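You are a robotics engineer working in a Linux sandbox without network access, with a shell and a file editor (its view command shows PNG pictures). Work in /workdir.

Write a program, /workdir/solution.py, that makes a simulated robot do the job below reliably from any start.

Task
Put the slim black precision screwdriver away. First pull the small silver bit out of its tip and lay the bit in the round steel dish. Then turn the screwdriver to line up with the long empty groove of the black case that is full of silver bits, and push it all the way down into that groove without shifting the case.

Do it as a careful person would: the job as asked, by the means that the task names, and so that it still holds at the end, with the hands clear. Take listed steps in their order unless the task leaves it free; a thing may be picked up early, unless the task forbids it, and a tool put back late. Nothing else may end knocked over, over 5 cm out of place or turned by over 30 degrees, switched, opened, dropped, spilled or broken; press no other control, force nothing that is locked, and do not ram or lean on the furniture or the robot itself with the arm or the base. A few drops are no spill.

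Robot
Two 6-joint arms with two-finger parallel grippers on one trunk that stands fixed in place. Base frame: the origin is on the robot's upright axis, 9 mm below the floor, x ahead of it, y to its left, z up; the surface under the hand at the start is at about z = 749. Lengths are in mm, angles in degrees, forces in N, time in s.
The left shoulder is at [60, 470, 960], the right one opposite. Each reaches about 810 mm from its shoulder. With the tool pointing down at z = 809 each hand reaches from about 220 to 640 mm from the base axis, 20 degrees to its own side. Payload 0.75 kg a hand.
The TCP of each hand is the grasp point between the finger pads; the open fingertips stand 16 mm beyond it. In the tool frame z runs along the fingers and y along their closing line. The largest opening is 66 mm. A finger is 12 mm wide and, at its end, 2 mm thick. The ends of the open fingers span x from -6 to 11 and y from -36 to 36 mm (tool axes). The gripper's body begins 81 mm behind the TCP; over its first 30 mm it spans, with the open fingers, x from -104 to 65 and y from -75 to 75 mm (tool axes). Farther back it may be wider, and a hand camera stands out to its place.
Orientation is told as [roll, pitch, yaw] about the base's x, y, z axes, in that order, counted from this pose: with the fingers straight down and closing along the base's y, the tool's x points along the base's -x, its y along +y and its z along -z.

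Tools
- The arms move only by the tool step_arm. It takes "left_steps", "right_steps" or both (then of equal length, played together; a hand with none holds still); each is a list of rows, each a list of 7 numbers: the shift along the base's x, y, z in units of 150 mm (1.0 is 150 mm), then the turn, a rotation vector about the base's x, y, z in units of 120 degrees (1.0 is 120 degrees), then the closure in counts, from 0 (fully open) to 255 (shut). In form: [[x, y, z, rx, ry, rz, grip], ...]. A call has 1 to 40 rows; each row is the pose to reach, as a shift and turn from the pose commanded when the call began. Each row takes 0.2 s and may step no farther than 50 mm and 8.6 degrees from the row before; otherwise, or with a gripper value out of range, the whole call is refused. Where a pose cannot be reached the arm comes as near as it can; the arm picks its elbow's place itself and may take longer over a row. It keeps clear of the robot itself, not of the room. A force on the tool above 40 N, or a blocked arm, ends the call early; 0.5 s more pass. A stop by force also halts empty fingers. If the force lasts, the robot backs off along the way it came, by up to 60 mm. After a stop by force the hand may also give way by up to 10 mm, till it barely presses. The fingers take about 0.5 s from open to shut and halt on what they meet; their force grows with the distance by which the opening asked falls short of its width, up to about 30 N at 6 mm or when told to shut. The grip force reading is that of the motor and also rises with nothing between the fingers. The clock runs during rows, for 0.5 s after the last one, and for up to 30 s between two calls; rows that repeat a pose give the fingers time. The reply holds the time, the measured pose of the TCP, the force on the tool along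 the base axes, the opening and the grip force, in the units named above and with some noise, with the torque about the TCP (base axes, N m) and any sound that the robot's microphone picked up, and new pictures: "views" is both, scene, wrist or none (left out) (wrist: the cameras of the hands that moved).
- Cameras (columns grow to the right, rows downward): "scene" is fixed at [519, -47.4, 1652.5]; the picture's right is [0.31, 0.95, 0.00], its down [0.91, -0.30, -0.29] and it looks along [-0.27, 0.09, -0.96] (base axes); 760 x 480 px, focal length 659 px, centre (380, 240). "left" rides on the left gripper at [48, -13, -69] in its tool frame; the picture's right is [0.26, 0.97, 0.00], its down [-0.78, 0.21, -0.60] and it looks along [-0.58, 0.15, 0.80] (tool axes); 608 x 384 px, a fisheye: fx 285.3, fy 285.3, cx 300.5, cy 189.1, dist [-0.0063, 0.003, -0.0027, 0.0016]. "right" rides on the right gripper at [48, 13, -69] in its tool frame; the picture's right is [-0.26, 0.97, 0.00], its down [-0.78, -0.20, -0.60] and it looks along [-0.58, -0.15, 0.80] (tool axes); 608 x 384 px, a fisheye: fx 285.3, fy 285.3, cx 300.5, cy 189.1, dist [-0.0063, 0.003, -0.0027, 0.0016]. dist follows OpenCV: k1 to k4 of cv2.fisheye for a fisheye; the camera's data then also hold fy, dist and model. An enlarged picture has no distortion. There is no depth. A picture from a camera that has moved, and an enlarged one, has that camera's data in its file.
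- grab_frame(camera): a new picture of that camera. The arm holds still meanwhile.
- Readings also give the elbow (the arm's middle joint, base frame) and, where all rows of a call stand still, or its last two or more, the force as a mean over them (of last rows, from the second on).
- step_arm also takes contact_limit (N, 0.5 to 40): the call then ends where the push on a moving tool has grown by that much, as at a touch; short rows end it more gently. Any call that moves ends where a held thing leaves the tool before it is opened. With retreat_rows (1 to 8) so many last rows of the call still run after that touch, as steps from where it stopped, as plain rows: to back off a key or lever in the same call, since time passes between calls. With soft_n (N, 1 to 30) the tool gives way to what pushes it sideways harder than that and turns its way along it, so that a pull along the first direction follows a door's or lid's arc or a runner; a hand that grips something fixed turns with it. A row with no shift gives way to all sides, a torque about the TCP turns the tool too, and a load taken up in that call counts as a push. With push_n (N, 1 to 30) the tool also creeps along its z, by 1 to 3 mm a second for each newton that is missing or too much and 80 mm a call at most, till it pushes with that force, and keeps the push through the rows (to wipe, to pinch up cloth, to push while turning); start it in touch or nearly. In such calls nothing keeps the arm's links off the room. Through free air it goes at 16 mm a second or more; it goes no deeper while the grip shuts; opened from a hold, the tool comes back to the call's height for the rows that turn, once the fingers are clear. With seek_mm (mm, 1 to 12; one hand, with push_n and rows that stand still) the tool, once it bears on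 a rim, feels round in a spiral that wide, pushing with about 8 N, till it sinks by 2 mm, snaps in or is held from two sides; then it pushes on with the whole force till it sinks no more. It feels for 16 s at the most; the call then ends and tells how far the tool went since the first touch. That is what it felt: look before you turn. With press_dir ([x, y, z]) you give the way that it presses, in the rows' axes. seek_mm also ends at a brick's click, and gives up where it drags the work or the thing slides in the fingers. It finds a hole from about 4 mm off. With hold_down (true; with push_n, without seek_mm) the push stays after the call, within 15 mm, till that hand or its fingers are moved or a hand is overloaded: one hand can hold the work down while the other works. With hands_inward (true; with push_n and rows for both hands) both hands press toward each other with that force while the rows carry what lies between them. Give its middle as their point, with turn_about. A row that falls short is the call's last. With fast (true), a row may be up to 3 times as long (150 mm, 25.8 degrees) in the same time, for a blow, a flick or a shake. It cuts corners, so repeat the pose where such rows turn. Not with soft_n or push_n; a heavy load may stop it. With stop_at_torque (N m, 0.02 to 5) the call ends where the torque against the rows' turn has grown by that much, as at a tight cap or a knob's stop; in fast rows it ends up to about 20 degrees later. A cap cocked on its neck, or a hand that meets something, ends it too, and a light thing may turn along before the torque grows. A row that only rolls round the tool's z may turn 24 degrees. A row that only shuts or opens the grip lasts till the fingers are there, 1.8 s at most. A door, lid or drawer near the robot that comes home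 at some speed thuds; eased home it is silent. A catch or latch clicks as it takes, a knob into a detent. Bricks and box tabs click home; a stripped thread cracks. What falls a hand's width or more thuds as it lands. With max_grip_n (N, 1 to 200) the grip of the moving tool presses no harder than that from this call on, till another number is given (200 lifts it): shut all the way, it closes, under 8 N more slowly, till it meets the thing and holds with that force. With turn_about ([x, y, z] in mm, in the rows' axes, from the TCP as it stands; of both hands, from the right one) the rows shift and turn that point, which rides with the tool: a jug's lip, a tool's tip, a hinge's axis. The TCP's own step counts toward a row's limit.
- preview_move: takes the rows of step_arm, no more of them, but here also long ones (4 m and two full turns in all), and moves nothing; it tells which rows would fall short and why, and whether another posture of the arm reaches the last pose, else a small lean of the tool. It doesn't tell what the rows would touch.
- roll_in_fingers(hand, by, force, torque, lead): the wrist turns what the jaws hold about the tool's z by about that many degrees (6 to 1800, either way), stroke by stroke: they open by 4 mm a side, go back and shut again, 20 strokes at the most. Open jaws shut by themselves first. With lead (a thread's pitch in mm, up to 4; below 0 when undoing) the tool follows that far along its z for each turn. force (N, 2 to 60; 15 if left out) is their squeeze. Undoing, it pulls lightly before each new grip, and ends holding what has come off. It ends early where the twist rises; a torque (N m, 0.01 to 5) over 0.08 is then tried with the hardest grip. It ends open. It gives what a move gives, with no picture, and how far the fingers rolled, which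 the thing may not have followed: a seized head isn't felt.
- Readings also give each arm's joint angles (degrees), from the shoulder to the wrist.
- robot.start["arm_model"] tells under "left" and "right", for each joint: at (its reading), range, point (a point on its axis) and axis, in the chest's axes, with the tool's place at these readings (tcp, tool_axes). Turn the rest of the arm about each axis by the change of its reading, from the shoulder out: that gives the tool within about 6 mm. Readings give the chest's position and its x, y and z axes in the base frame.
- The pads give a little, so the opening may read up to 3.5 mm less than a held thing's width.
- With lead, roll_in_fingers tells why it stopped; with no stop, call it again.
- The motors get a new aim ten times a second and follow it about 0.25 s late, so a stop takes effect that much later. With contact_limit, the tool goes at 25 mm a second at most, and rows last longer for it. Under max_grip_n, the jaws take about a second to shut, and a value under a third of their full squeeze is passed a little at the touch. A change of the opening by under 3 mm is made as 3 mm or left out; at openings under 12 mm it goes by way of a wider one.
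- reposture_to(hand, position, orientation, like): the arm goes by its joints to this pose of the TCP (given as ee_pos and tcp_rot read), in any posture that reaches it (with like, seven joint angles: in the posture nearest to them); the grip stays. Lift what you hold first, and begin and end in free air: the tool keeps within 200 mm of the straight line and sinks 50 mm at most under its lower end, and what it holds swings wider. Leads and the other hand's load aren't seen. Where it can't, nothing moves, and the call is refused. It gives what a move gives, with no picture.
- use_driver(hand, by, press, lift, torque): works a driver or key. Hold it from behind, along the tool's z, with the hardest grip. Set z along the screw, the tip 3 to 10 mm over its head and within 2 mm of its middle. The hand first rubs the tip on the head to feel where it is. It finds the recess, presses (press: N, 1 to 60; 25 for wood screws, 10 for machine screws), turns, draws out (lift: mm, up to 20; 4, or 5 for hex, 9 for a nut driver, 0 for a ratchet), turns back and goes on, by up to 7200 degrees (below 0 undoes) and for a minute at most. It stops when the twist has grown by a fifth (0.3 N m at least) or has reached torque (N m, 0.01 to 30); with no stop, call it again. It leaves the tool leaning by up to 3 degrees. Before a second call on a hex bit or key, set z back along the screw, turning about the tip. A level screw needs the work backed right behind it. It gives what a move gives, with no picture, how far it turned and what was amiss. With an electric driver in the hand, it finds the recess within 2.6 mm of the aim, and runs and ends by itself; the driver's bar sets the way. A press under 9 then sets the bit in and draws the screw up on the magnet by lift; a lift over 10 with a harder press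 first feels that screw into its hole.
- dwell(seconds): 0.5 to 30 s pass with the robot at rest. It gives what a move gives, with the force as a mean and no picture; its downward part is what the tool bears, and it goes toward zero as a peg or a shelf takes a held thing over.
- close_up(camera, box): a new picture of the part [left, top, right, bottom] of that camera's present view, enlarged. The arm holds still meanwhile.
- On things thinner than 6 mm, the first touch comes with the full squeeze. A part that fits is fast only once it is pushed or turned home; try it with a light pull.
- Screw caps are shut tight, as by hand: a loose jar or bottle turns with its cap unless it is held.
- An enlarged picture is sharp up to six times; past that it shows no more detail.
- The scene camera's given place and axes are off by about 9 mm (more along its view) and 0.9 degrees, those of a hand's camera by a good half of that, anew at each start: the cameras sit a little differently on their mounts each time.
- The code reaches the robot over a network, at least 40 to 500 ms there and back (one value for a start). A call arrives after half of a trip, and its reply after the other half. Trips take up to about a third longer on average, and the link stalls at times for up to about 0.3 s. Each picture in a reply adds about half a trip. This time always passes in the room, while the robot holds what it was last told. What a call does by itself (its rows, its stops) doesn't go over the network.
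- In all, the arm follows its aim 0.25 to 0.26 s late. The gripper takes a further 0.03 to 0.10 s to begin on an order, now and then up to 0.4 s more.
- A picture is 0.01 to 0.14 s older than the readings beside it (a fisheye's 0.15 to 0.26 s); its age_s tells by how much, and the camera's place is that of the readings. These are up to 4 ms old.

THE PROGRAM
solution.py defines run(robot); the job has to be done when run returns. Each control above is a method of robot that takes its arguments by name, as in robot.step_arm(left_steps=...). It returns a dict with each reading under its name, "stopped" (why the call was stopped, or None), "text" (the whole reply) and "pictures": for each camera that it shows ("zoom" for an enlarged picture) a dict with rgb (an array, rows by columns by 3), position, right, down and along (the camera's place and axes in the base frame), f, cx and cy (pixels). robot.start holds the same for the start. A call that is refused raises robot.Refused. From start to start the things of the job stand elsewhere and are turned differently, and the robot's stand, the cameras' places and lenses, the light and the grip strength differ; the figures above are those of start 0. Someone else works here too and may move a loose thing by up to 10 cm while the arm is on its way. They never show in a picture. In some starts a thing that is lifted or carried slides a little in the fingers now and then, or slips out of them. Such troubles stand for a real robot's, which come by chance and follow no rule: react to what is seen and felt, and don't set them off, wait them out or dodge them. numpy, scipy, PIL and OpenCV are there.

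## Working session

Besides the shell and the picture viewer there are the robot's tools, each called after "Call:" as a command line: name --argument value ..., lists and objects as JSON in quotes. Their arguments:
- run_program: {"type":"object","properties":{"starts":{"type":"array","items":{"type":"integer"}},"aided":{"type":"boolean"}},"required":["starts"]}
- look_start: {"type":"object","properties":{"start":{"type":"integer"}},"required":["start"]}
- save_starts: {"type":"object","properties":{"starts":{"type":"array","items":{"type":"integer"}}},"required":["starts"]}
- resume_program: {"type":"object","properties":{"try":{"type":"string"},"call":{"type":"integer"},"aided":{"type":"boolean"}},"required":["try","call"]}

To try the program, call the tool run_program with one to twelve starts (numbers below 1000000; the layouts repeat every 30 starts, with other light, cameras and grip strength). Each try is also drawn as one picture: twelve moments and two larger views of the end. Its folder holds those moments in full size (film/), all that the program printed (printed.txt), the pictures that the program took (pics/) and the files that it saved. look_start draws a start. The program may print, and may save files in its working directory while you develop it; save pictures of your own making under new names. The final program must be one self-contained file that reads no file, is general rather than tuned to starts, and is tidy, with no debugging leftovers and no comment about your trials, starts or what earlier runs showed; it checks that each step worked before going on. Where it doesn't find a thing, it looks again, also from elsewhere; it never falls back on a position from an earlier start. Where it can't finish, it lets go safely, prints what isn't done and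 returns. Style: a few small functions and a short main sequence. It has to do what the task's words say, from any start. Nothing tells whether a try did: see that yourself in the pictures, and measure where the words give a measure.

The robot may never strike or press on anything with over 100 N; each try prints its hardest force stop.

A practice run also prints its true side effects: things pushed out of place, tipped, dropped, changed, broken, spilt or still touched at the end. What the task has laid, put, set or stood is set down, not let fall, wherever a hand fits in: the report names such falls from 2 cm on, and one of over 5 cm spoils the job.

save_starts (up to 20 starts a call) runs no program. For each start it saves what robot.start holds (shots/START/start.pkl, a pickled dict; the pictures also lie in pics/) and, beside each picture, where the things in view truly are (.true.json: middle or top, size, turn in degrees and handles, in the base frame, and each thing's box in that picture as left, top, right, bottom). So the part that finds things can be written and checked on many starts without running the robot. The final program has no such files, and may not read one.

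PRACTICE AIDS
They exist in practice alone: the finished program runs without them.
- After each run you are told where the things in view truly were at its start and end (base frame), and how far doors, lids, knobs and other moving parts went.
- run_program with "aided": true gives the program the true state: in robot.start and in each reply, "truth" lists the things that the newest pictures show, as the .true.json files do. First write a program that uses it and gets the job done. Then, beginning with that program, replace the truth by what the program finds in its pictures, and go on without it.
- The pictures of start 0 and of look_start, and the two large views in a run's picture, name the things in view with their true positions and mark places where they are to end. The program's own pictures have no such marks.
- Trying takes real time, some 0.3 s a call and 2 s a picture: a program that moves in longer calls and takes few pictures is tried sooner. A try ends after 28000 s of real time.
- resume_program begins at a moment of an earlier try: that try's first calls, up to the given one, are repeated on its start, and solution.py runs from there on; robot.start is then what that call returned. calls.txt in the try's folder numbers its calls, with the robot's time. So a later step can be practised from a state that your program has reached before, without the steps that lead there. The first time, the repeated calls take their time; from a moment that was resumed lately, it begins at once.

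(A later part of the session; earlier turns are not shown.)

```bash
cd /workdir && ls && wc -l part*.py dev.py && cat part1.py
```

```text
an1.py
an2.py
an3.py
arm.py
base.py
dev.py
e1.py
e2.py
e3.py
e4.py
e5.py
kin.py
lg.py
m1.py
m2.pkl
m2.py
m3.py
mk.sh
mont.py
ov.py
p1.py
part1.py
part2.py
part3.py
pics
refit.py
runs
see.py
sh2.py
shots
show.py
solution.py
start0
summ.py
t1.py
t2.py
t3.py
t4.py
t5.py
t6.py
t7.py
v
x1.py
  369 part1.py
  145 part2.py
  179 part3.py
   43 dev.py
  736 total
"""Puts the precision screwdriver away: its bit into the steel dish, itself into the case's groove.

The right hand holds the screwdriver and the left hand takes the bit. The joints' readings are some
millimetres and degrees off, so each hand finds its own fingertips and its target in its own camera
and closes the gap between them. Lengths are in mm, angles in degrees, poses are 4 x 4 matrices.
"""
from collections import namedtuple

import cv2
import numpy as np
from numpy.linalg import inv, norm
from scipy.ndimage import gaussian_filter1d, map_coordinates
from scipy.spatial.transform import Rotation


class Trouble(Exception):
    """A step did not work."""


# ---------------------------------------------------------------- geometry

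UP = np.array([0., 0., 1.])
DOWN = np.diag([-1., 1., -1.])      # tool axes with the fingers straight down


def rot(axes, angles):
    return Rotation.from_euler(axes, angles, degrees=True).as_matrix()


def pose(R=np.eye(3), p=(0, 0, 0)):
    T = np.eye(4)
    T[:3, :3], T[:3, 3] = R, p
    return T


def shift(x=0., y=0., z=0.):
    return pose(p=(x, y, z))


def moved(T, by):
    return shift(*by) @ T


def apply(T, points):
    return np.asarray(points, float) @ T[:3, :3].T + T[:3, 3]


def turned(vector):
    return Rotation.from_rotvec(vector, degrees=True).as_matrix()


def turn_between(A, B):
    return Rotation.from_matrix(B[:3, :3] @ A[:3, :3].T).as_rotvec(degrees=True)


def heading(T):
    return np.degrees(np.arctan2(T[1, 0], T[0, 0]))


def upright(T):
    """The same place and x axis, rolled so that y is level."""
    slope = -np.degrees(np.arcsin(T[2, 0]))
    return pose(rot('ZY', [heading(T), slope]), T[:3, 3])


def pitched(angle):
    """Tool axes pointing down and, by this angle, away from the side of the hand's camera."""
    return pose(rot('y', -angle) @ DOWN)


# ---------------------------------------------------------------- shapes, each a list of convex pieces

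def lathe(profile):
    a = np.linspace(0, 2 * np.pi, 20, endpoint=False)
    rings = [np.c_[np.full(20, x), r * np.cos(a), r * np.sin(a)] for x, r in profile]
    return [np.vstack(pair) for pair in zip(rings, rings[1:])]


def slab(half_x, half_y, radius, heights, x=0.):
    a = np.linspace(0, np.pi / 2, 8)
    corner = np.c_[half_x - radius + radius * np.cos(a), half_y - radius + radius * np.sin(a)]
    rim = np.vstack([corner * s for s in ((1, 1), (-1, 1), (-1, -1), (1, -1))]) + (x, 0)
    return [np.vstack([np.c_[rim, np.full(32, z)] for z in heights])]


def fingers(gap, sections):
    """Both fingers, from the middle between their tips; a section is (z, x from, x to, thickness)."""
    return [np.array([(x, side * (gap / 2 + y), z) for z, x0, x1, t in sections
                      for x in (x0, x1) for y in (0, t)]) for side in (-1, 1)]


def placed(T, pieces):
    return [apply(T, piece) for piece in pieces]


FINGER_END = [(0, -5, 5, 1.5), (-30, -8.8, 11.5, 14.2)]
FINGER_ROOT = [(-28, -18, 12, 20), (-46, -18, 12, 20)]
WHOLE_FINGER = [(0, -5, 5, 1.5), (-70, -16, 23, 40)]

# Screwdriver: x runs along it from its middle to the socket. Case: x runs from the groove to the bits.
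SOCKET, BIT_OUT, BIT_LENGTH, DRIVER_RADIUS = 54., 12., 20., 6.
GROOVE_X, CASE_HEIGHT, DISH_HEIGHT, DISH_RADIUS = -35.7, 20., 29., 52.
CASE_TOP = slab(53, 65, 7, [CASE_HEIGHT])
GROOVE = slab(7.9, 61, 5, [CASE_HEIGHT], GROOVE_X)

Thing = namedtuple('Thing', 'name shape origin seen_at')
DRIVER = Thing('screwdriver', lathe([(-52.6, 6.5), (-42, 6.5), (-29, 5.6), (-20, 5.6), (-19, 5.85), (27, 5.85),
                                     (34.5, 3.6), (SOCKET, 3.6)]), 6., 6.)
DRIVER_CAP = lathe([(-54, 5.4), (-52.8, 5.9)])
DRIVER_END = lathe([(-54, 7), (-51, 7)])
DRIVER_CORE = lathe([(-52, 4.5), (-30, 4.5)])
DRIVER_HOLD = lathe([(-60, 30), (-15, 30), (4, 9)])
FRONT = Thing('front', lathe([(0, 6), (SOCKET + BIT_OUT, 6)]), 6., 6.)
CASE = Thing('case', slab(53, 65, 7, [0, CASE_HEIGHT]), 0., 12.)
DISH = Thing('dish', slab(DISH_RADIUS, DISH_RADIUS, DISH_RADIUS, [DISH_HEIGHT]), 0., 22.)


# ---------------------------------------------------------------- pictures

class View:
    """A picture with its camera. `hidden` marks what the hand itself covers."""

    def __init__(self, picture):
        self.rgb = picture['rgb'].astype(np.float32)
        self.f, self.centre = picture['f'], np.array([picture['cx'], picture['cy']]) - .5
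        axes = np.array([picture['right'], picture['down'], picture['along']]).T
        self.pose = pose(Rotation.from_matrix(axes).as_matrix(), picture['position'])
        self.fisheye = picture.get('model') == 'fisheye'
        self.light = cv2.GaussianBlur(self.rgb[..., 0] - .25 * self.rgb[..., 2], (0, 0), .8)
        self.hidden = np.zeros(self.light.shape, np.uint8)
        if self.fisheye:
            rows, columns = np.indices(self.light.shape)
            self.hidden[np.hypot(columns - self.centre[0], rows - self.centre[1]) > self.f] = 1

    def project(self, points):
        q = apply(inv(self.pose), points)
        if self.fisheye:
            r = norm(q[..., :2], axis=-1, keepdims=True) + 1e-9
            return q[..., :2] / r * np.arctan2(r, q[..., 2:]) * self.f + self.centre
        return q[..., :2] / np.maximum(q[..., 2:], 1) * self.f + self.centre

    def scale(self, point):
        """Pixels per mm at a point."""
        return self.f / norm(point - self.pose[:3, 3])

    def cover(self, pieces, grow=0):
        mask = np.zeros(self.light.shape, np.uint8)
        for piece in pieces:
            corners = np.clip(self.project(piece), -5e3, 5e3).round().astype(np.int32)
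            cv2.fillConvexPoly(mask, cv2.convexHull(corners), 1)
        return cv2.dilate(mask, np.ones((2 * grow + 1, 2 * grow + 1), np.uint8))

    def sample(self, points):
        """The colours at a grid of points, and whether each point is in plain sight."""
        u, v = np.moveaxis(self.project(points).astype(np.float32), -1, 0)
        hidden = cv2.remap(self.hidden, u, v, cv2.INTER_NEAREST, borderValue=1)
        return cv2.remap(self.rgb, u, v, cv2.INTER_LINEAR), hidden == 0


def outline(view, T, pieces, hidden):
    """Visible points on a shape's outline, in its own frame, with their outward normals in the picture."""
    points, normals = [], []
    for piece in pieces:
        uv = view.project(apply(T, piece))
        depth = apply(inv(view.pose) @ T, piece)[:, 2]
        a = cv2.convexHull(uv.astype(np.float32), returnPoints=False)[:, 0]
        b = np.roll(a, -1)
        lengths = norm(uv[b] - uv[a], axis=1) + 1e-9
        ends = np.cumsum(lengths)
        at = np.arange(2, ends[-1], max(4, ends[-1] / 800))
        k = np.searchsorted(ends, at)
        a, b, t = a[k], b[k], 1 - (ends[k] - at) / lengths[k]
        t = t * depth[a] / (t * depth[a] + (1 - t) * depth[b])
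        points.append(piece[a] + t[:, None] * (piece[b] - piece[a]))
        normals.append((uv[b] - uv[a])[:, ::-1] * (1, -1) / lengths[k, None])
    points, normals = np.vstack(points), np.vstack(normals)
    u, v = (view.project(apply(T, points)) + 2.5 * normals).round().astype(int).T
    keep = (u > 4) & (v > 4) & (u < hidden.shape[1] - 5) & (v < hidden.shape[0] - 5)
    keep[keep] = (hidden | view.cover(placed(T, pieces)))[v[keep], u[keep]] == 0
    return points[keep], normals[keep]


def find_edges(image, uv, normals, reach):
    """For each point the sharpest step from dark to light along its normal, and that step's contrast."""
    steps = np.arange(-reach - 8, reach + 8.01, .5)
    u, v = np.moveaxis(uv[:, None] + steps[:, None] * normals[:, None], -1, 0)
    lines = np.dstack([map_coordinates(channel, [v, u], order=1, mode='nearest') for channel in cv2.split(image)])
    sharp, soft = (2 * gaussian_filter1d(lines, width, 1, order=1, mode='nearest') for width in (1.5, 8))
    size = np.sqrt((sharp ** 2).mean(2)) + 1e-6
    rise = (size - np.sqrt((soft ** 2).mean(2))) * (1 + sharp.mean(2) / size) / 2
    level = np.maximum(np.roll(lines.mean(2), 5, axis=1), 0) + 15
    score = rise / np.sqrt(level) * np.exp(-.5 * (steps / (1.2 * reach)) ** 2)
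    rows, k = np.arange(len(uv)), score[:, 16:-16].argmax(1) + 16
    k += rise[rows[:, None], k[:, None] + np.arange(-2, 3)].argmax(1) - 2
    before, peak, after = (rise[rows, k + i] for i in (-1, 0, 1))
    fine = np.clip((after - before) / (2 * np.maximum(2 * peak - before - after, 1e-6)), -1, 1)
    return uv + (steps[k] + .5 * fine)[:, None] * normals, peak / level[rows, k]


# A dark shape in an image; `hidden` gives, for a pose, the mask of where its outline cannot be seen.
Part = namedtuple('Part', 'pieces image least_contrast hidden', defaults=[lambda T: 0])


def rough_fit(view, guess, parts, doubt, blur):
    """Of many small shifts and turns of the guess, the one whose outlines best follow the picture's slopes."""
    tries = np.random.default_rng(0).uniform(-1, 1, (5000, 6)) * doubt * (1.7, 1.7, 1.7, .7, .7, 1)
    score = 0
    for part in parts:
        points, normals = outline(view, guess, part.pieces, view.hidden | part.hidden(guess))
        points, normals = points[::len(points) // 70 + 1], normals[::len(points) // 70 + 1]
        smooth = cv2.GaussianBlur(np.log(np.atleast_3d(part.image).mean(2).clip(0) + 20), (0, 0), blur)
        slope = np.dstack(np.gradient(smooth)[::-1]) * blur * (1 - view.hidden[..., None])
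        uv = view.project(apply(guess, points + tries[:, None, :3] + np.cross(np.radians(tries[:, None, 3:]), points)))
        u, v = np.moveaxis(np.clip(uv + 1.5, 0, np.array(smooth.shape[::-1]) + 1).astype(int), -1, 0)
        score += np.tanh(5 * (np.pad(slope, ((1, 1), (1, 1), (0, 0)))[v, u] * normals).sum(2)).sum(1)
    return tries[np.argmax(score * (1 - .02 * ((tries / doubt) ** 2).sum(1)))]


def fit(view, guess, parts, doubt, slack=.3, rough=True):
    """Moves a pose till the outlines of its parts lie on the picture's edges.

    `doubt` is how far the guess may be off along and about its axes. Returns the pose and, for each
    part, the share of its outline that lies within `slack` of an edge.
    """
    def at(x):
        return guess @ pose(turned(x[3:]), x[:3])

    def misses(x):
        return ((view.project(apply(at(x), points)) - edges) * normals).sum(1)

    pixels, stiffness = view.scale(guess[:3, 3]), np.diag(1 / np.square(doubt))
    reach = np.clip(max(doubt[:3]) * pixels / (3 if rough else 6), 6, 40)
    x = rough_fit(view, guess, parts, doubt, reach / 3) if rough else np.zeros(6)
    for reach in [*np.geomspace(reach, 4, 6), 4, 4]:
        found = []
        for number, part in enumerate(parts):
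            points, normals = outline(view, at(x), part.pieces, view.hidden | part.hidden(at(x)))
            if len(points) < (1 if number else 15):
                return guess, np.zeros(len(parts))
            edges, contrast = find_edges(part.image, view.project(apply(at(x), points)), normals, round(reach))
            found.append((points, normals, edges, contrast > part.least_contrast, np.full(len(points), number)))
        points, normals, edges, clear, numbers = map(np.concatenate, zip(*found))
        for _ in range(5):
            miss = misses(x)
            slopes = np.array([(misses(x + .01 * step) - miss) / .01 for step in np.eye(6)])
            scale = max(.8, reach / 4)
            weights = clear / (1 + (miss / scale) ** 2) / (2.5 * scale) ** 2
            x = x - np.linalg.solve(slopes * weights @ slopes.T + stiffness, slopes @ (weights * miss) + stiffness @ x)
    good = clear & (abs(misses(x)) < max(1.6, slack * pixels))
    return at(x), np.array([good[numbers == number].mean() for number in range(len(parts))])


def without_glints(image, size):
    """The picture without bright specks narrower than so many pixels."""
    size = int(np.clip(size, 2, 14)) | 1
    return cv2.morphologyEx(image, cv2.MORPH_OPEN, np.ones((size, size), np.uint8))


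def greyness(rgb):
    return 1 - (rgb[..., 0] - rgb[..., 2]) / (rgb[..., 0] + rgb[..., 2] + 30)


def colourfulness(view):
    return np.clip(1 - greyness(cv2.GaussianBlur(view.rgb, (0, 0), 1.2)), 0, .25) * 400


def fit_driver(view, guess, doubt, covered=()):
    """Seen from behind, the black body ends at the near edge of the silver cap."""
    rgb = cv2.GaussianBlur(view.rgb, (0, 0), .8)
    behind = not covered and apply(inv(guess), view.pose[:3, 3])[0] < -60
    parts = [Part(DRIVER.shape, without_glints(rgb, 1.5 * view.scale(guess[:3, 3])), .015,
                  lambda T: view.cover(placed(T, DRIVER_END if behind else covered), 2))]
    if behind:
        parts.append(Part(DRIVER_CAP, 255 - rgb, .015, lambda T: 1 - view.cover(placed(T, DRIVER_CORE))))
    T, shares = fit(view, guess, parts, np.multiply(doubt, (1, 1, 1, .001, 1, 1)))
    return upright(T), .8 * shares[0] + .2 * shares[-1]


def fit_driver_front(view, guess, doubt):
    return fit_driver(view, guess, doubt, DRIVER_HOLD)


def fit_dish(view, guess, doubt):
    T, shares = fit(view, guess, [Part(DISH.shape, colourfulness(view), .015)], np.minimum(doubt, (99, 99, 99, 1, 1, 1)), 2)
    return T, shares[0]


def fit_case(view, guess, doubt):
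    """First by its grey top, since the walls mirror the table; then by its outline and the groove."""
    top = Part(CASE_TOP, without_glints(colourfulness(view), 7), .035)
    box = Part(CASE.shape, without_glints(view.light, 5 * view.scale(guess[:3, 3])), .025)
    groove = Part(GROOVE, cv2.GaussianBlur(view.rgb.mean(2), (0, 0), 1.2), .008)
    T, shares = fit(view, fit(view, guess, [top], doubt)[0], [box, groove], doubt, .8, rough=False)
    return T, shares.prod() ** .5


def fit_thing(view, thing, guess, doubt):
    """The thing's pose in a close picture, `doubt` mm or so from the guess, and how well it fits, from 0 to 1."""
    fitter = fit_driver if thing is DRIVER else fit_driver_front if thing is FRONT else fit_case if thing is CASE else fit_dish
    return fitter(view, guess, (doubt, doubt, doubt, min(doubt / 3, 4), min(doubt / 3, 4), doubt / 2))


# ---------------------------------------------------------------- the table from above

CELL = 1.5
PLAN_X, PLAN_Y = np.meshgrid(np.arange(160, 700, CELL), np.arange(-420, 560, CELL), indexing='ij')


def plan(view, z):
    """The picture laid flat at a height: its colours, what is in sight, and its lightness against the wood."""
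    rgb, seen = view.sample(np.dstack([PLAN_X, PLAN_Y, np.full_like(PLAN_X, z)]))
    light = rgb[..., 0] - .25 * rgb[..., 2]
    wood = seen & (greyness(rgb) < .82) & (light > 50)
    return rgb, seen, light / (np.median(light[wood]) if wood.any() else 255)


def average(image, angle, region):
    """The picture's mean over a region around each cell; `region` tests x and y in axes turned by the angle."""
    n = int(95 / CELL)
    inside = region(*np.tensordot(rot('z', -angle)[:2, :2], CELL * np.mgrid[-n:n + 1, -n:n + 1], 1))
    return cv2.filter2D(image.astype(np.float32), -1, (inside / inside.sum()).astype(np.float32))


def likeness(view, thing, table):
    """For each turn and each cell of the plan, how much the picture looks like the thing there."""
    rgb, seen, light = plan(view, table + thing.seen_at)
    if thing is DRIVER:
        around = cv2.morphologyEx(cv2.GaussianBlur(light, (0, 0), 1), cv2.MORPH_CLOSE, np.ones((15, 15), np.uint8))
        like = np.clip((1 - light / np.maximum(around, .4)) * 1.6, 0, 1) * (around > .45) * seen
        busy = np.maximum(like, light < .45) * seen
        return [average(like, a, lambda x, y: (abs(x) < 50) & (abs(y) < 4))
                - 1.5 * average(busy, a, lambda x, y: (abs(x) < 55) & (abs(abs(y) - 15) < 4))
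                - .3 * average(busy, a, lambda x, y: (abs(abs(x) - 78) < 8) & (abs(y) < 6)) for a in range(0, 180, 5)]
    if thing is CASE:
        like = np.where(seen, np.clip((.62 - light) / .3, 0, 1), .4)
        return [average(like, a, lambda x, y: np.maximum(abs(x) - 53, abs(y) - 65) < -6)
                - average(like, a, lambda x, y: abs(np.maximum(abs(x) - 53, abs(y) - 65) - 12) < 5)
                for a in range(0, 180, 5)]
    lit = seen & (light > .7)
    wood = np.median(greyness(rgb)[lit]) if lit.any() else .5
    like = np.where(seen, np.clip((greyness(rgb) - wood) / (.93 - wood), 0, 1) * np.clip(light * 4 - .6, 0, 1), .4)
    return [average(like, 0, lambda x, y: np.hypot(x, y) < 42)
            - average(like, 0, lambda x, y: abs(np.hypot(x, y) - 60) < 5)]


def candidates(view, thing, table, count=3):
    """Rough poses where the picture looks most like the thing, the likeliest first."""
    scores = np.array(likeness(view, thing, table))
    best, found = scores.max(0), []
    while len(found) < count and best.max() > .3:
        i, j = np.unravel_index(best.argmax(), best.shape)
        place = (PLAN_X[i, j], PLAN_Y[i, j], table + thing.origin)
        found.append((best[i, j], pose(rot('z', 5 * scores[:, i, j].argmax()), place)))
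        best[np.hypot(PLAN_X - place[0], PLAN_Y - place[1]) < 60] = 0
    return found


def bare_spot(view, table, driver):
    """A place within reach of both hands with much bare table around it; the screwdriver does not count."""
    _, seen, light = plan(view, table)
    light = cv2.GaussianBlur(light, (0, 0), 1)
    rough = cv2.morphologyEx(light, cv2.MORPH_GRADIENT, np.ones((5, 5), np.uint8)) > .22
    along, across, _ = np.moveaxis(apply(inv(driver), np.dstack([PLAN_X, PLAN_Y, 0 * PLAN_X + table])), -1, 0)
    bare = seen & (light > .5) & ~rough | (abs(along) < 80) & (abs(across) < 20)
    room = cv2.distanceTransform(bare.astype(np.uint8), cv2.DIST_L2, 5) * CELL
    score = np.minimum(room, 90) - .15 * np.hypot(PLAN_X - 340, PLAN_Y - 10)
    score[np.hypot(PLAN_X - 60, abs(PLAN_Y) + 470) > 610] = -np.inf
    i, j = np.unravel_index(score.argmax(), score.shape)
    return np.array([PLAN_X[i, j], PLAN_Y[i, j], table])
```

```bash
cd /workdir && cat part2.py && cat part3.py && cat dev.py
```

```text
# ---------------------------------------------------------------- cameras and arms

class Camera:
    def __init__(self, robot, name):
        self.robot, self.name = robot, name
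        self.wide = View(robot.start['pictures'][name])

    def look(self, points=None, margin=0):
        """A new picture: the whole view, or enlarged around the points with a margin in mm."""
        if points is None:
            reply = self.robot.grab_frame(camera=self.name)
        else:
            uv, size = self.wide.project(points), np.array(self.wide.light.shape[::-1])
            margin *= self.wide.scale(points.mean(0))
            border = np.array([60 * self.wide.fisheye, 0])
            low = np.clip(uv.min(0) - margin, border, size - border - 40)
            high = np.clip(uv.max(0) + margin, low + 40, size - border)
            reply = self.robot.close_up(camera=self.name, box=[int(x) for x in (*low, *high)])
        return View(next(iter(reply['pictures'].values())))


class Hand(Camera):
    """An arm. `T` is the pose of the middle between its fingertips, `held` that of the screwdriver from there."""

    PLAY = np.array([.14, .95, .38, .1, .16, .14])    # how far friction lets each joint trail its command
    NOTICE = np.array([.04, .06, .07, .15, .12, .15])  # the least change of a joint that is worth a command

    def __init__(self, robot, side):
        super().__init__(robot, side)
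        self.sign = 1 if side == 'right' else -1
        self.shoulder = np.array([60., -470. * self.sign, 960.])
        self.tip, self.held, self.closure = shift(z=16), None, 0
        self.read(robot.start)
        self.mount = inv(self.tcp) @ self.wide.pose
        self.aim, self.sag, self.way, self.play = self.q, np.zeros(6), np.zeros(6), self.PLAY

    @property
    def T(self):
        return self.tcp @ self.tip

    def read(self, reply):
        self.tcp = pose(rot('xyz', reply[self.name + '_tcp_rot']) @ DOWN, reply[self.name + '_ee_pos'])
        self.q, self.gap = self.joints(self.tcp), reply[self.name + '_finger_gap']
        self.force = np.array(reply[self.name + '_wrist_force'])

    def forward(self, q):
        upper = rot('ZY', [self.sign * q[0], q[1]])
        lower = upper @ rot('y', q[2])
        R = lower @ rot('ZYZ', [self.sign * q[3], q[4], self.sign * q[5]])
        return pose(R, self.shoulder + upper @ (60, 0, 300) + 300 * lower[:, 2] + 200 * R[:, 2])

    def joints(self, tcp):
        wrist = apply(tcp, (0, 0, -200)) - self.shoulder
        upper, kink = np.hypot(60, 300), np.arctan2(60, 300)
        bend = np.arccos(np.clip((wrist @ wrist - upper ** 2 - 300 ** 2) / (600 * upper), -1, 1))
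        lean = np.arctan2(norm(wrist[:2]), wrist[2]) - np.arctan2(300 * np.sin(bend), upper + 300 * np.cos(bend))
        swing = np.arctan2(wrist[1], wrist[0])
        lower = Rotation.from_euler('ZY', [swing, lean + bend])
        a, b, c = (lower.inv() * Rotation.from_matrix(tcp[:3, :3])).as_euler('ZYZ')
        return np.degrees([self.sign * swing, lean - kink, bend + kink, self.sign * a, b, self.sign * c])

    def stretch(self, T):
        """How far the wrist is from the shoulder with the fingertips at this pose."""
        return norm(apply(T @ inv(self.tip), (0, 0, -200)) - self.shoulder)

    def command(self, aims, **options):
        """Sends joint angles as rows, with more rows between those that lie far apart."""
        path, last = [], self.aim
        for aim in aims:
            A, B = self.forward(last), self.forward(aim)
            count = int(max(norm((B - A)[:3, 3]) / 45, norm(turn_between(A, B)) / 8)) + 1
            path += list(np.linspace(last, aim, count + 1)[1:])
            last = aim
        for first in range(0, len(path), 40):
            A, part = self.forward(self.aim), path[first:first + 40]
            rows = [[*((B - A)[:3, 3] / 150), *(turn_between(A, B) / 120), self.closure]
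                    for B in map(self.forward, part)]
            reply = self.robot.step_arm(**{self.name + '_steps': rows}, **options)
            self.read(reply)
            self.aim = self.q + self.sag if reply['stopped'] else part[-1]
            if reply['stopped']:
                return reply['stopped']

    def move(self, goal, step=25., touching=False):
        """Goes straight to the goal, leading each joint by its play, and learns from where it ends up."""
        if self.stretch(goal) > 600:
            raise Trouble(f'the {self.name} hand does not reach far enough')
        start, way, at, aims = self.T, np.zeros(6), self.q, []
        turn, travel = turn_between(start, goal), (goal - start)[:3, 3]
        count = int(max(norm(travel) / step, norm(turn) / 5)) + 1
        for share in np.arange(1, count + 1) / count:
            q = self.joints(pose(turned(share * turn) @ start[:3, :3], start[:3, 3] + share * travel) @ inv(self.tip))
            worth = abs(q - at) > self.NOTICE
            way, at = np.where(worth, np.sign(q - at), way), np.where(worth, q, at)
            aims.append(at + self.sag + way * self.play)
        stopped = self.command(aims + aims[-1:] * 2)
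        if stopped:
            raise Trouble(f'the {self.name} arm was stopped: {stopped}')
        if not touching:
            miss = (at - self.q) * abs(way)
            miss *= np.where(abs(miss) > .3, 1, .6)
            turned_back = (way * self.way < 0) & (norm(travel) < 30) & (norm(turn) < 5)
            play = np.clip(self.play + .5 * turned_back * way * miss, .5 * self.PLAY, 1.5 * self.PLAY)
            self.sag, self.play = self.sag + miss - way * (play - self.play), play
        self.way = np.where(way != 0, way, self.way)

    def settle(self, goal, within=1.2, step=25.):
        for _ in range(8):
            self.move(goal, step)
            if norm((goal - self.T)[:3, 3]) < within and norm(turn_between(self.T, goal)) < within:
                break

    def touch_down(self, goal, most):
        """Goes to the goal and on down in small steps till something holds the hand back; tells whether it did."""
        for depth in np.arange(0, most, 3):
            before = self.T[2, 3]
            self.move(moved(goal, -depth * UP), 8, touching=True)
            note('   down', depth, self.T[2, 3] - before, self.T[2, 3] - goal[2, 3] + depth, self.force)
            if before - self.T[2, 3] < 1 and self.T[2, 3] - goal[2, 3] + depth > 4:
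                return True
        return False

    def grip(self, gap):
        """Sets the opening with the arm at ease; 0 shuts the fingers with their full force."""
        self.closure = round(255 * (1 - gap / 66))
        self.command([self.q + self.sag] * 6)

    def look(self, points=None, margin=0):
        self.wide.pose = self.tcp @ self.mount
        view = super().look(points, margin)
        view.hidden |= view.cover(placed(self.T, fingers(self.gap, WHOLE_FINGER)), 4)
        return view

    def find_fingertips(self):
        """Measures where the open fingers are in the hand's own camera; tells whether that worked."""
        ends, roots = fingers(self.gap, FINGER_END), fingers(self.gap, FINGER_ROOT)
        self.wide.pose = self.tcp @ self.mount
        view = super().look(np.vstack(placed(self.T, ends)), 16)
        part = Part(ends, without_glints(view.light, 5), .03, lambda T: view.cover(placed(T, roots), 2))
        T, shares = fit(view, self.T, [part], (8, 8, 8, .4, .4, .4))
        if shares[0] > .6:
            self.tip = inv(self.tcp) @ T
        return shares[0] > .6


# ---------------------------------------------------------------- finding things

TABLE = 740.    # roughly; every approach measures heights anew
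GOOD_FIT = .62


def close_view(camera, thing, T, margin):
    view = camera.look(np.vstack(placed(T, thing.shape)), margin)
    if getattr(camera, 'held', None) is not None and thing is not DRIVER:
        view.hidden |= view.cover(placed(camera.T @ camera.held, DRIVER.shape), 8)
    return view


def find(camera, thing):
    """Searches a camera's whole view for the thing; None if it is not there."""
    for _, guess in candidates(camera.look(), thing, TABLE):
        view = close_view(camera, thing, guess, 25)
        ray = guess[:3, 3] - view.pose[:3, 3]
        T, quality = max((fit_thing(view, thing, moved(guess @ pose(rot('z', turn)), ray * rise / ray[2]), 12)
                          for turn in ((0,) if thing is DISH else (0, 180)) for rise in (0, -22, 22)),
                         key=lambda result: result[1])
        if quality > GOOD_FIT:
            return T


def track(hand, thing, seen, doubt):
    """Measures the thing again where it was seen, or searches the hand's view for it."""
    T, quality = fit_thing(close_view(hand, thing, seen, 12 + doubt), thing, seen, doubt)
    T = T if quality > GOOD_FIT else find(hand, thing)
    if T is None:
        raise Trouble(f'the {hand.name} hand lost sight of the {thing.name}')
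    return T


def approach(hand, thing, seen, goal, distances):
    """Nears a pose, given in the thing's frame, along the fingers, and measures the thing at each distance."""
    for distance in distances:
        before = hand.T
        hand.settle(seen @ goal @ shift(z=-distance), 1 + distance / 15)
        seen = track(hand, thing, seen, min(2 + norm((hand.T - before)[:3, 3]) / 8, 15))
    return seen


def park(hand):
    if hand.T[2, 3] < TABLE + 120:
        hand.move(hand.T @ shift(z=-110))
    hand.move(pose(DOWN, (240, -510 * hand.sign, TABLE + 200)), 45)


def grasp(along, pitch):
    return shift(along, 0, 5 * np.sin(np.radians(pitch)) - DRIVER_RADIUS) @ pitched(pitch)


def level(T, z):
    return pose(rot('z', heading(T)), (*T[:2, 3], z))


def measure_hold(hand):
    guess = hand.T @ hand.held
    T, quality = fit_driver(close_view(hand, DRIVER, guess, 12), guess, (6, .8, 2, 1, 4, 1))
    if quality > .5:
        hand.held = inv(hand.T) @ T
    note('held q', quality, hand.gap, inv(hand.held)[:3, 3], turn_between(pitched(25), inv(hand.held)))


def pick_up(hand, seen, hold):
    for _ in range(3):
        try:
            return pick_once(hand, seen, hold)
        except Trouble as trouble:
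            note(trouble)
            hand.held = None
    raise Trouble('no pick')


def pick_once(hand, seen, hold):
    hand.grip(26)
    hand.settle(seen @ hold @ shift(z=-150), 10, 45)
    seen = approach(hand, DRIVER, find(hand, DRIVER), hold, (65, 22))
    hand.touch_down(seen @ hold, 15)
    seen = track(hand, DRIVER, seen, 4)
    note('at grasp', (inv(seen) @ hand.T)[:3, 3], 'want', hold[:3, 3], hand.force)
    hand.grip(0)
    hand.held = inv(hold)
    measure_hold(hand)
    hand.move(moved(hand.T, 60 * UP))
    measure_hold(hand)
    return seen


def run(robot):
    scene, left, right = Camera(robot, 'scene'), Hand(robot, 'left'), Hand(robot, 'right')
    park(left), park(right)
    driver, case, dish = (find(scene, thing) for thing in (DRIVER, CASE, DISH))
    driver, case = level(driver, TABLE + 6), level(case, TABLE)
    spot = bare_spot(scene.look(), TABLE, driver)
    note('spot', spot)
    hold = grasp(-8, 25)
    for hand in (left, right):
        hand.move(shift(*spot) @ shift(-30, -40 * hand.sign, 90) @ pitched(0), 45)
        note(hand.find_fingertips(), hand.tip[:3, 3], hand.stretch(driver @ hold))
        park(hand)
    if right.stretch(driver @ hold) > 580:
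        seen = pick_up(left, driver, hold)
        driver = shift(*spot[:2], seen[2, 3])
        left.settle(moved(driver, 20 * UP) @ inv(left.held), 3)
        left.touch_down(moved(driver, 6 * UP) @ inv(left.held), 24)
        note('set down', (left.T @ left.held)[:3, 3], driver[:3, 3], left.force)
        left.grip(26)
        left.held = None
        park(left)
    pick_up(right, driver, hold)
    driver = pose(rot('z', 75), spot + (0, 0, 75))
    right.settle(driver @ inv(right.held), 3)
    measure_hold(right)
    driver = right.T @ right.held
    pinch = shift(SOCKET + 5.3, 0, -2) @ pitched(-48)
    left.grip(18)
    left.move(moved(driver @ pinch @ shift(z=-90), 60 * UP), 45)
    left.settle(driver @ pinch @ shift(z=-70), 3)
    seen = track(left, FRONT, driver, 15)
    seen = approach(left, FRONT, seen, pinch, (35, 14, 0))
    note('at pinch', (inv(seen) @ left.T)[:3, 3], 'want', pinch[:3, 3])
    left.grip(0)
    seen = track(left, FRONT, seen, 3)
    note('pinched', left.gap, (inv(seen) @ left.T)[:3, 3], left.force, right.force)
    start = left.T
    for pull in (6, 12, 20, 30):
        left.move(moved(start, pull * seen[:3, 0]), 3, touching=True)
        right.read(robot.dwell(seconds=.5))
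        note('pull', pull, left.gap, seen[:3, :3].T @ (left.T - start)[:3, 3], seen[:3, :3].T @ (right.T @ right.held - driver)[:3, 3], left.force, right.force)
        left.look(apply(left.T, [(30, 0, 30), (-10, 0, -10)]), 20)
    bit_truth(robot)
    park(left)
    measure_hold(right)
    place = pose(rot('z', np.degrees(np.arctan2(*(dish[:3, 3] - left.shoulder)[1::-1])) + 120), (0, 0, 2)) @ pitched(-20)
    dish = shift(*dish[:2, 3], TABLE)
    left.settle(dish @ place @ shift(z=-150), 10, 45)
    dish = shift(*find(left, DISH)[:3, 3])
    left.settle(dish @ place @ shift(z=-70), 5)
    dish = shift(*track(left, DISH, dish, 8)[:3, 3])
    left.touch_down(moved(dish @ place, 18 * UP), 45)
    note('in dish', left.gap, (left.T - dish)[:3, 3])
    left.grip(14)
    left.move(left.T @ shift(z=-70))
    close_view(left, DISH, dish, 5)
    park(left)
    close_view(scene, DISH, dish, 25)
    seat = shift(GROOVE_X, 0, 24) @ pose(rot('z', 90))
    case = case if case[0, 0] > 0 else None
    right.settle(case @ seat @ inv(right.held) @ shift(z=-150), 10, 45)
    case = approach(right, CASE, find(right, CASE), seat @ inv(right.held), (65, 25, 10))
    right.touch_down(moved(case @ seat @ inv(right.held), 3 * UP), 24)
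    case = track(right, CASE, case, 3)
    note('over groove', (inv(case) @ right.T @ right.held)[:3, 3])
    bit_truth(robot)
    right.grip(17)
    right.held = None
    bit_truth(robot)
    right.move(right.T @ shift(z=-60))
    case = track(right, CASE, case, 8)
    right.grip(0)
    push = shift(GROOVE_X, 0, 26) @ pose(rot('z', 90)) @ pitched(25)
    case = approach(right, CASE, case, push, (25, 8))
    right.touch_down(case @ push, 24)
    start = right.T
    for depth in (8, 12, 16, 20):
        right.move(moved(start, -depth * UP), 4, touching=True)
        case = track(right, CASE, case, 3)
        note('press', depth, (inv(case) @ right.T)[:3, 3], right.force)
        bit_truth(robot)
        if right.force[2] > 30:
            break
    right.move(right.T @ shift(z=-70))
    track(right, CASE, case, 8)
    park(right)
    close_view(scene, CASE, case, 25)


# ---------------- development only
import pickle as _pickle, traceback as _tb
np.set_printoptions(precision=1, suppress=True, linewidth=170)
_LOG, _PICS, _CALLS = [], [], [0]
def note(*a): print('[%d]' % _CALLS[0], *[round(float(x), 2) if isinstance(x, float) else x for x in a])
def bit_truth(robot):
    r = robot.grab_frame(camera='scene')
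    note([(t['name'], t['centre'], t['yaw'], t['tilt']) for t in r.get('truth', []) if 'precision' in t['name'] or ('cross' in t['name'] and t['size'][2] < 24)])
_init = View.__init__
def _view(self, picture):
    _init(self, picture); self.n = len(_PICS); _PICS.append(dict(pic=picture, call=_CALLS[0]))
View.__init__ = _view
_fit_thing = fit_thing
def fit_thing(view, thing, guess, doubt, *a, **k):
    T, q = _fit_thing(view, thing, guess, doubt, *a, **k)
    _LOG.append(dict(n=view.n, hidden=np.packbits(view.hidden), thing=thing.name, guess=guess, doubt=doubt, T=T, q=q))
    if doubt != 12 or q > .6: print('   #%d %s d%.0f q%.2f' % (view.n, thing.name[:5], doubt, q), T[:3, 3], (T - guess)[:3, 3], turn_between(guess, T))
    return T, q
_fit_driver = fit_driver
def fit_driver(view, guess, doubts, *a):
    T, q = _fit_driver(view, guess, doubts, *a)
    if doubts[0] != doubts[1]: _LOG.append(dict(n=view.n, hidden=np.packbits(view.hidden), thing='screwdriver', guess=guess, doubt=doubts, T=T, q=q)); print('   #%d in hand' % view.n)
    return T, q
class _Robot:
    def __init__(s, r): s._r = r
    def __getattr__(s, k):
        f = getattr(s._r, k)
        if k in ('start', 'Refused'): return f
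        def g(**kw):
            r = f(**kw); _CALLS[0] += 1
            _LOG.append(dict(call=_CALLS[0], fn=k, kw=kw, r={a: b for a, b in r.items() if a != 'pictures'}))
            for l in r.get('text', '').split('\n'):
                if any(w in l for w in ('sound', 'heard', 'click', 'thud', 'microphone')): note('SOUND', l)
            if r.get('stopped'): note('STOPPED', r['stopped'])
            return r
        return g
_run = run
def run(robot):
    try: _run(_Robot(robot))
    except Exception: print(_tb.format_exc()[-900:])
    finally: _pickle.dump(dict(log=_LOG, pics=_PICS), open('log.pkl', 'wb'))
```

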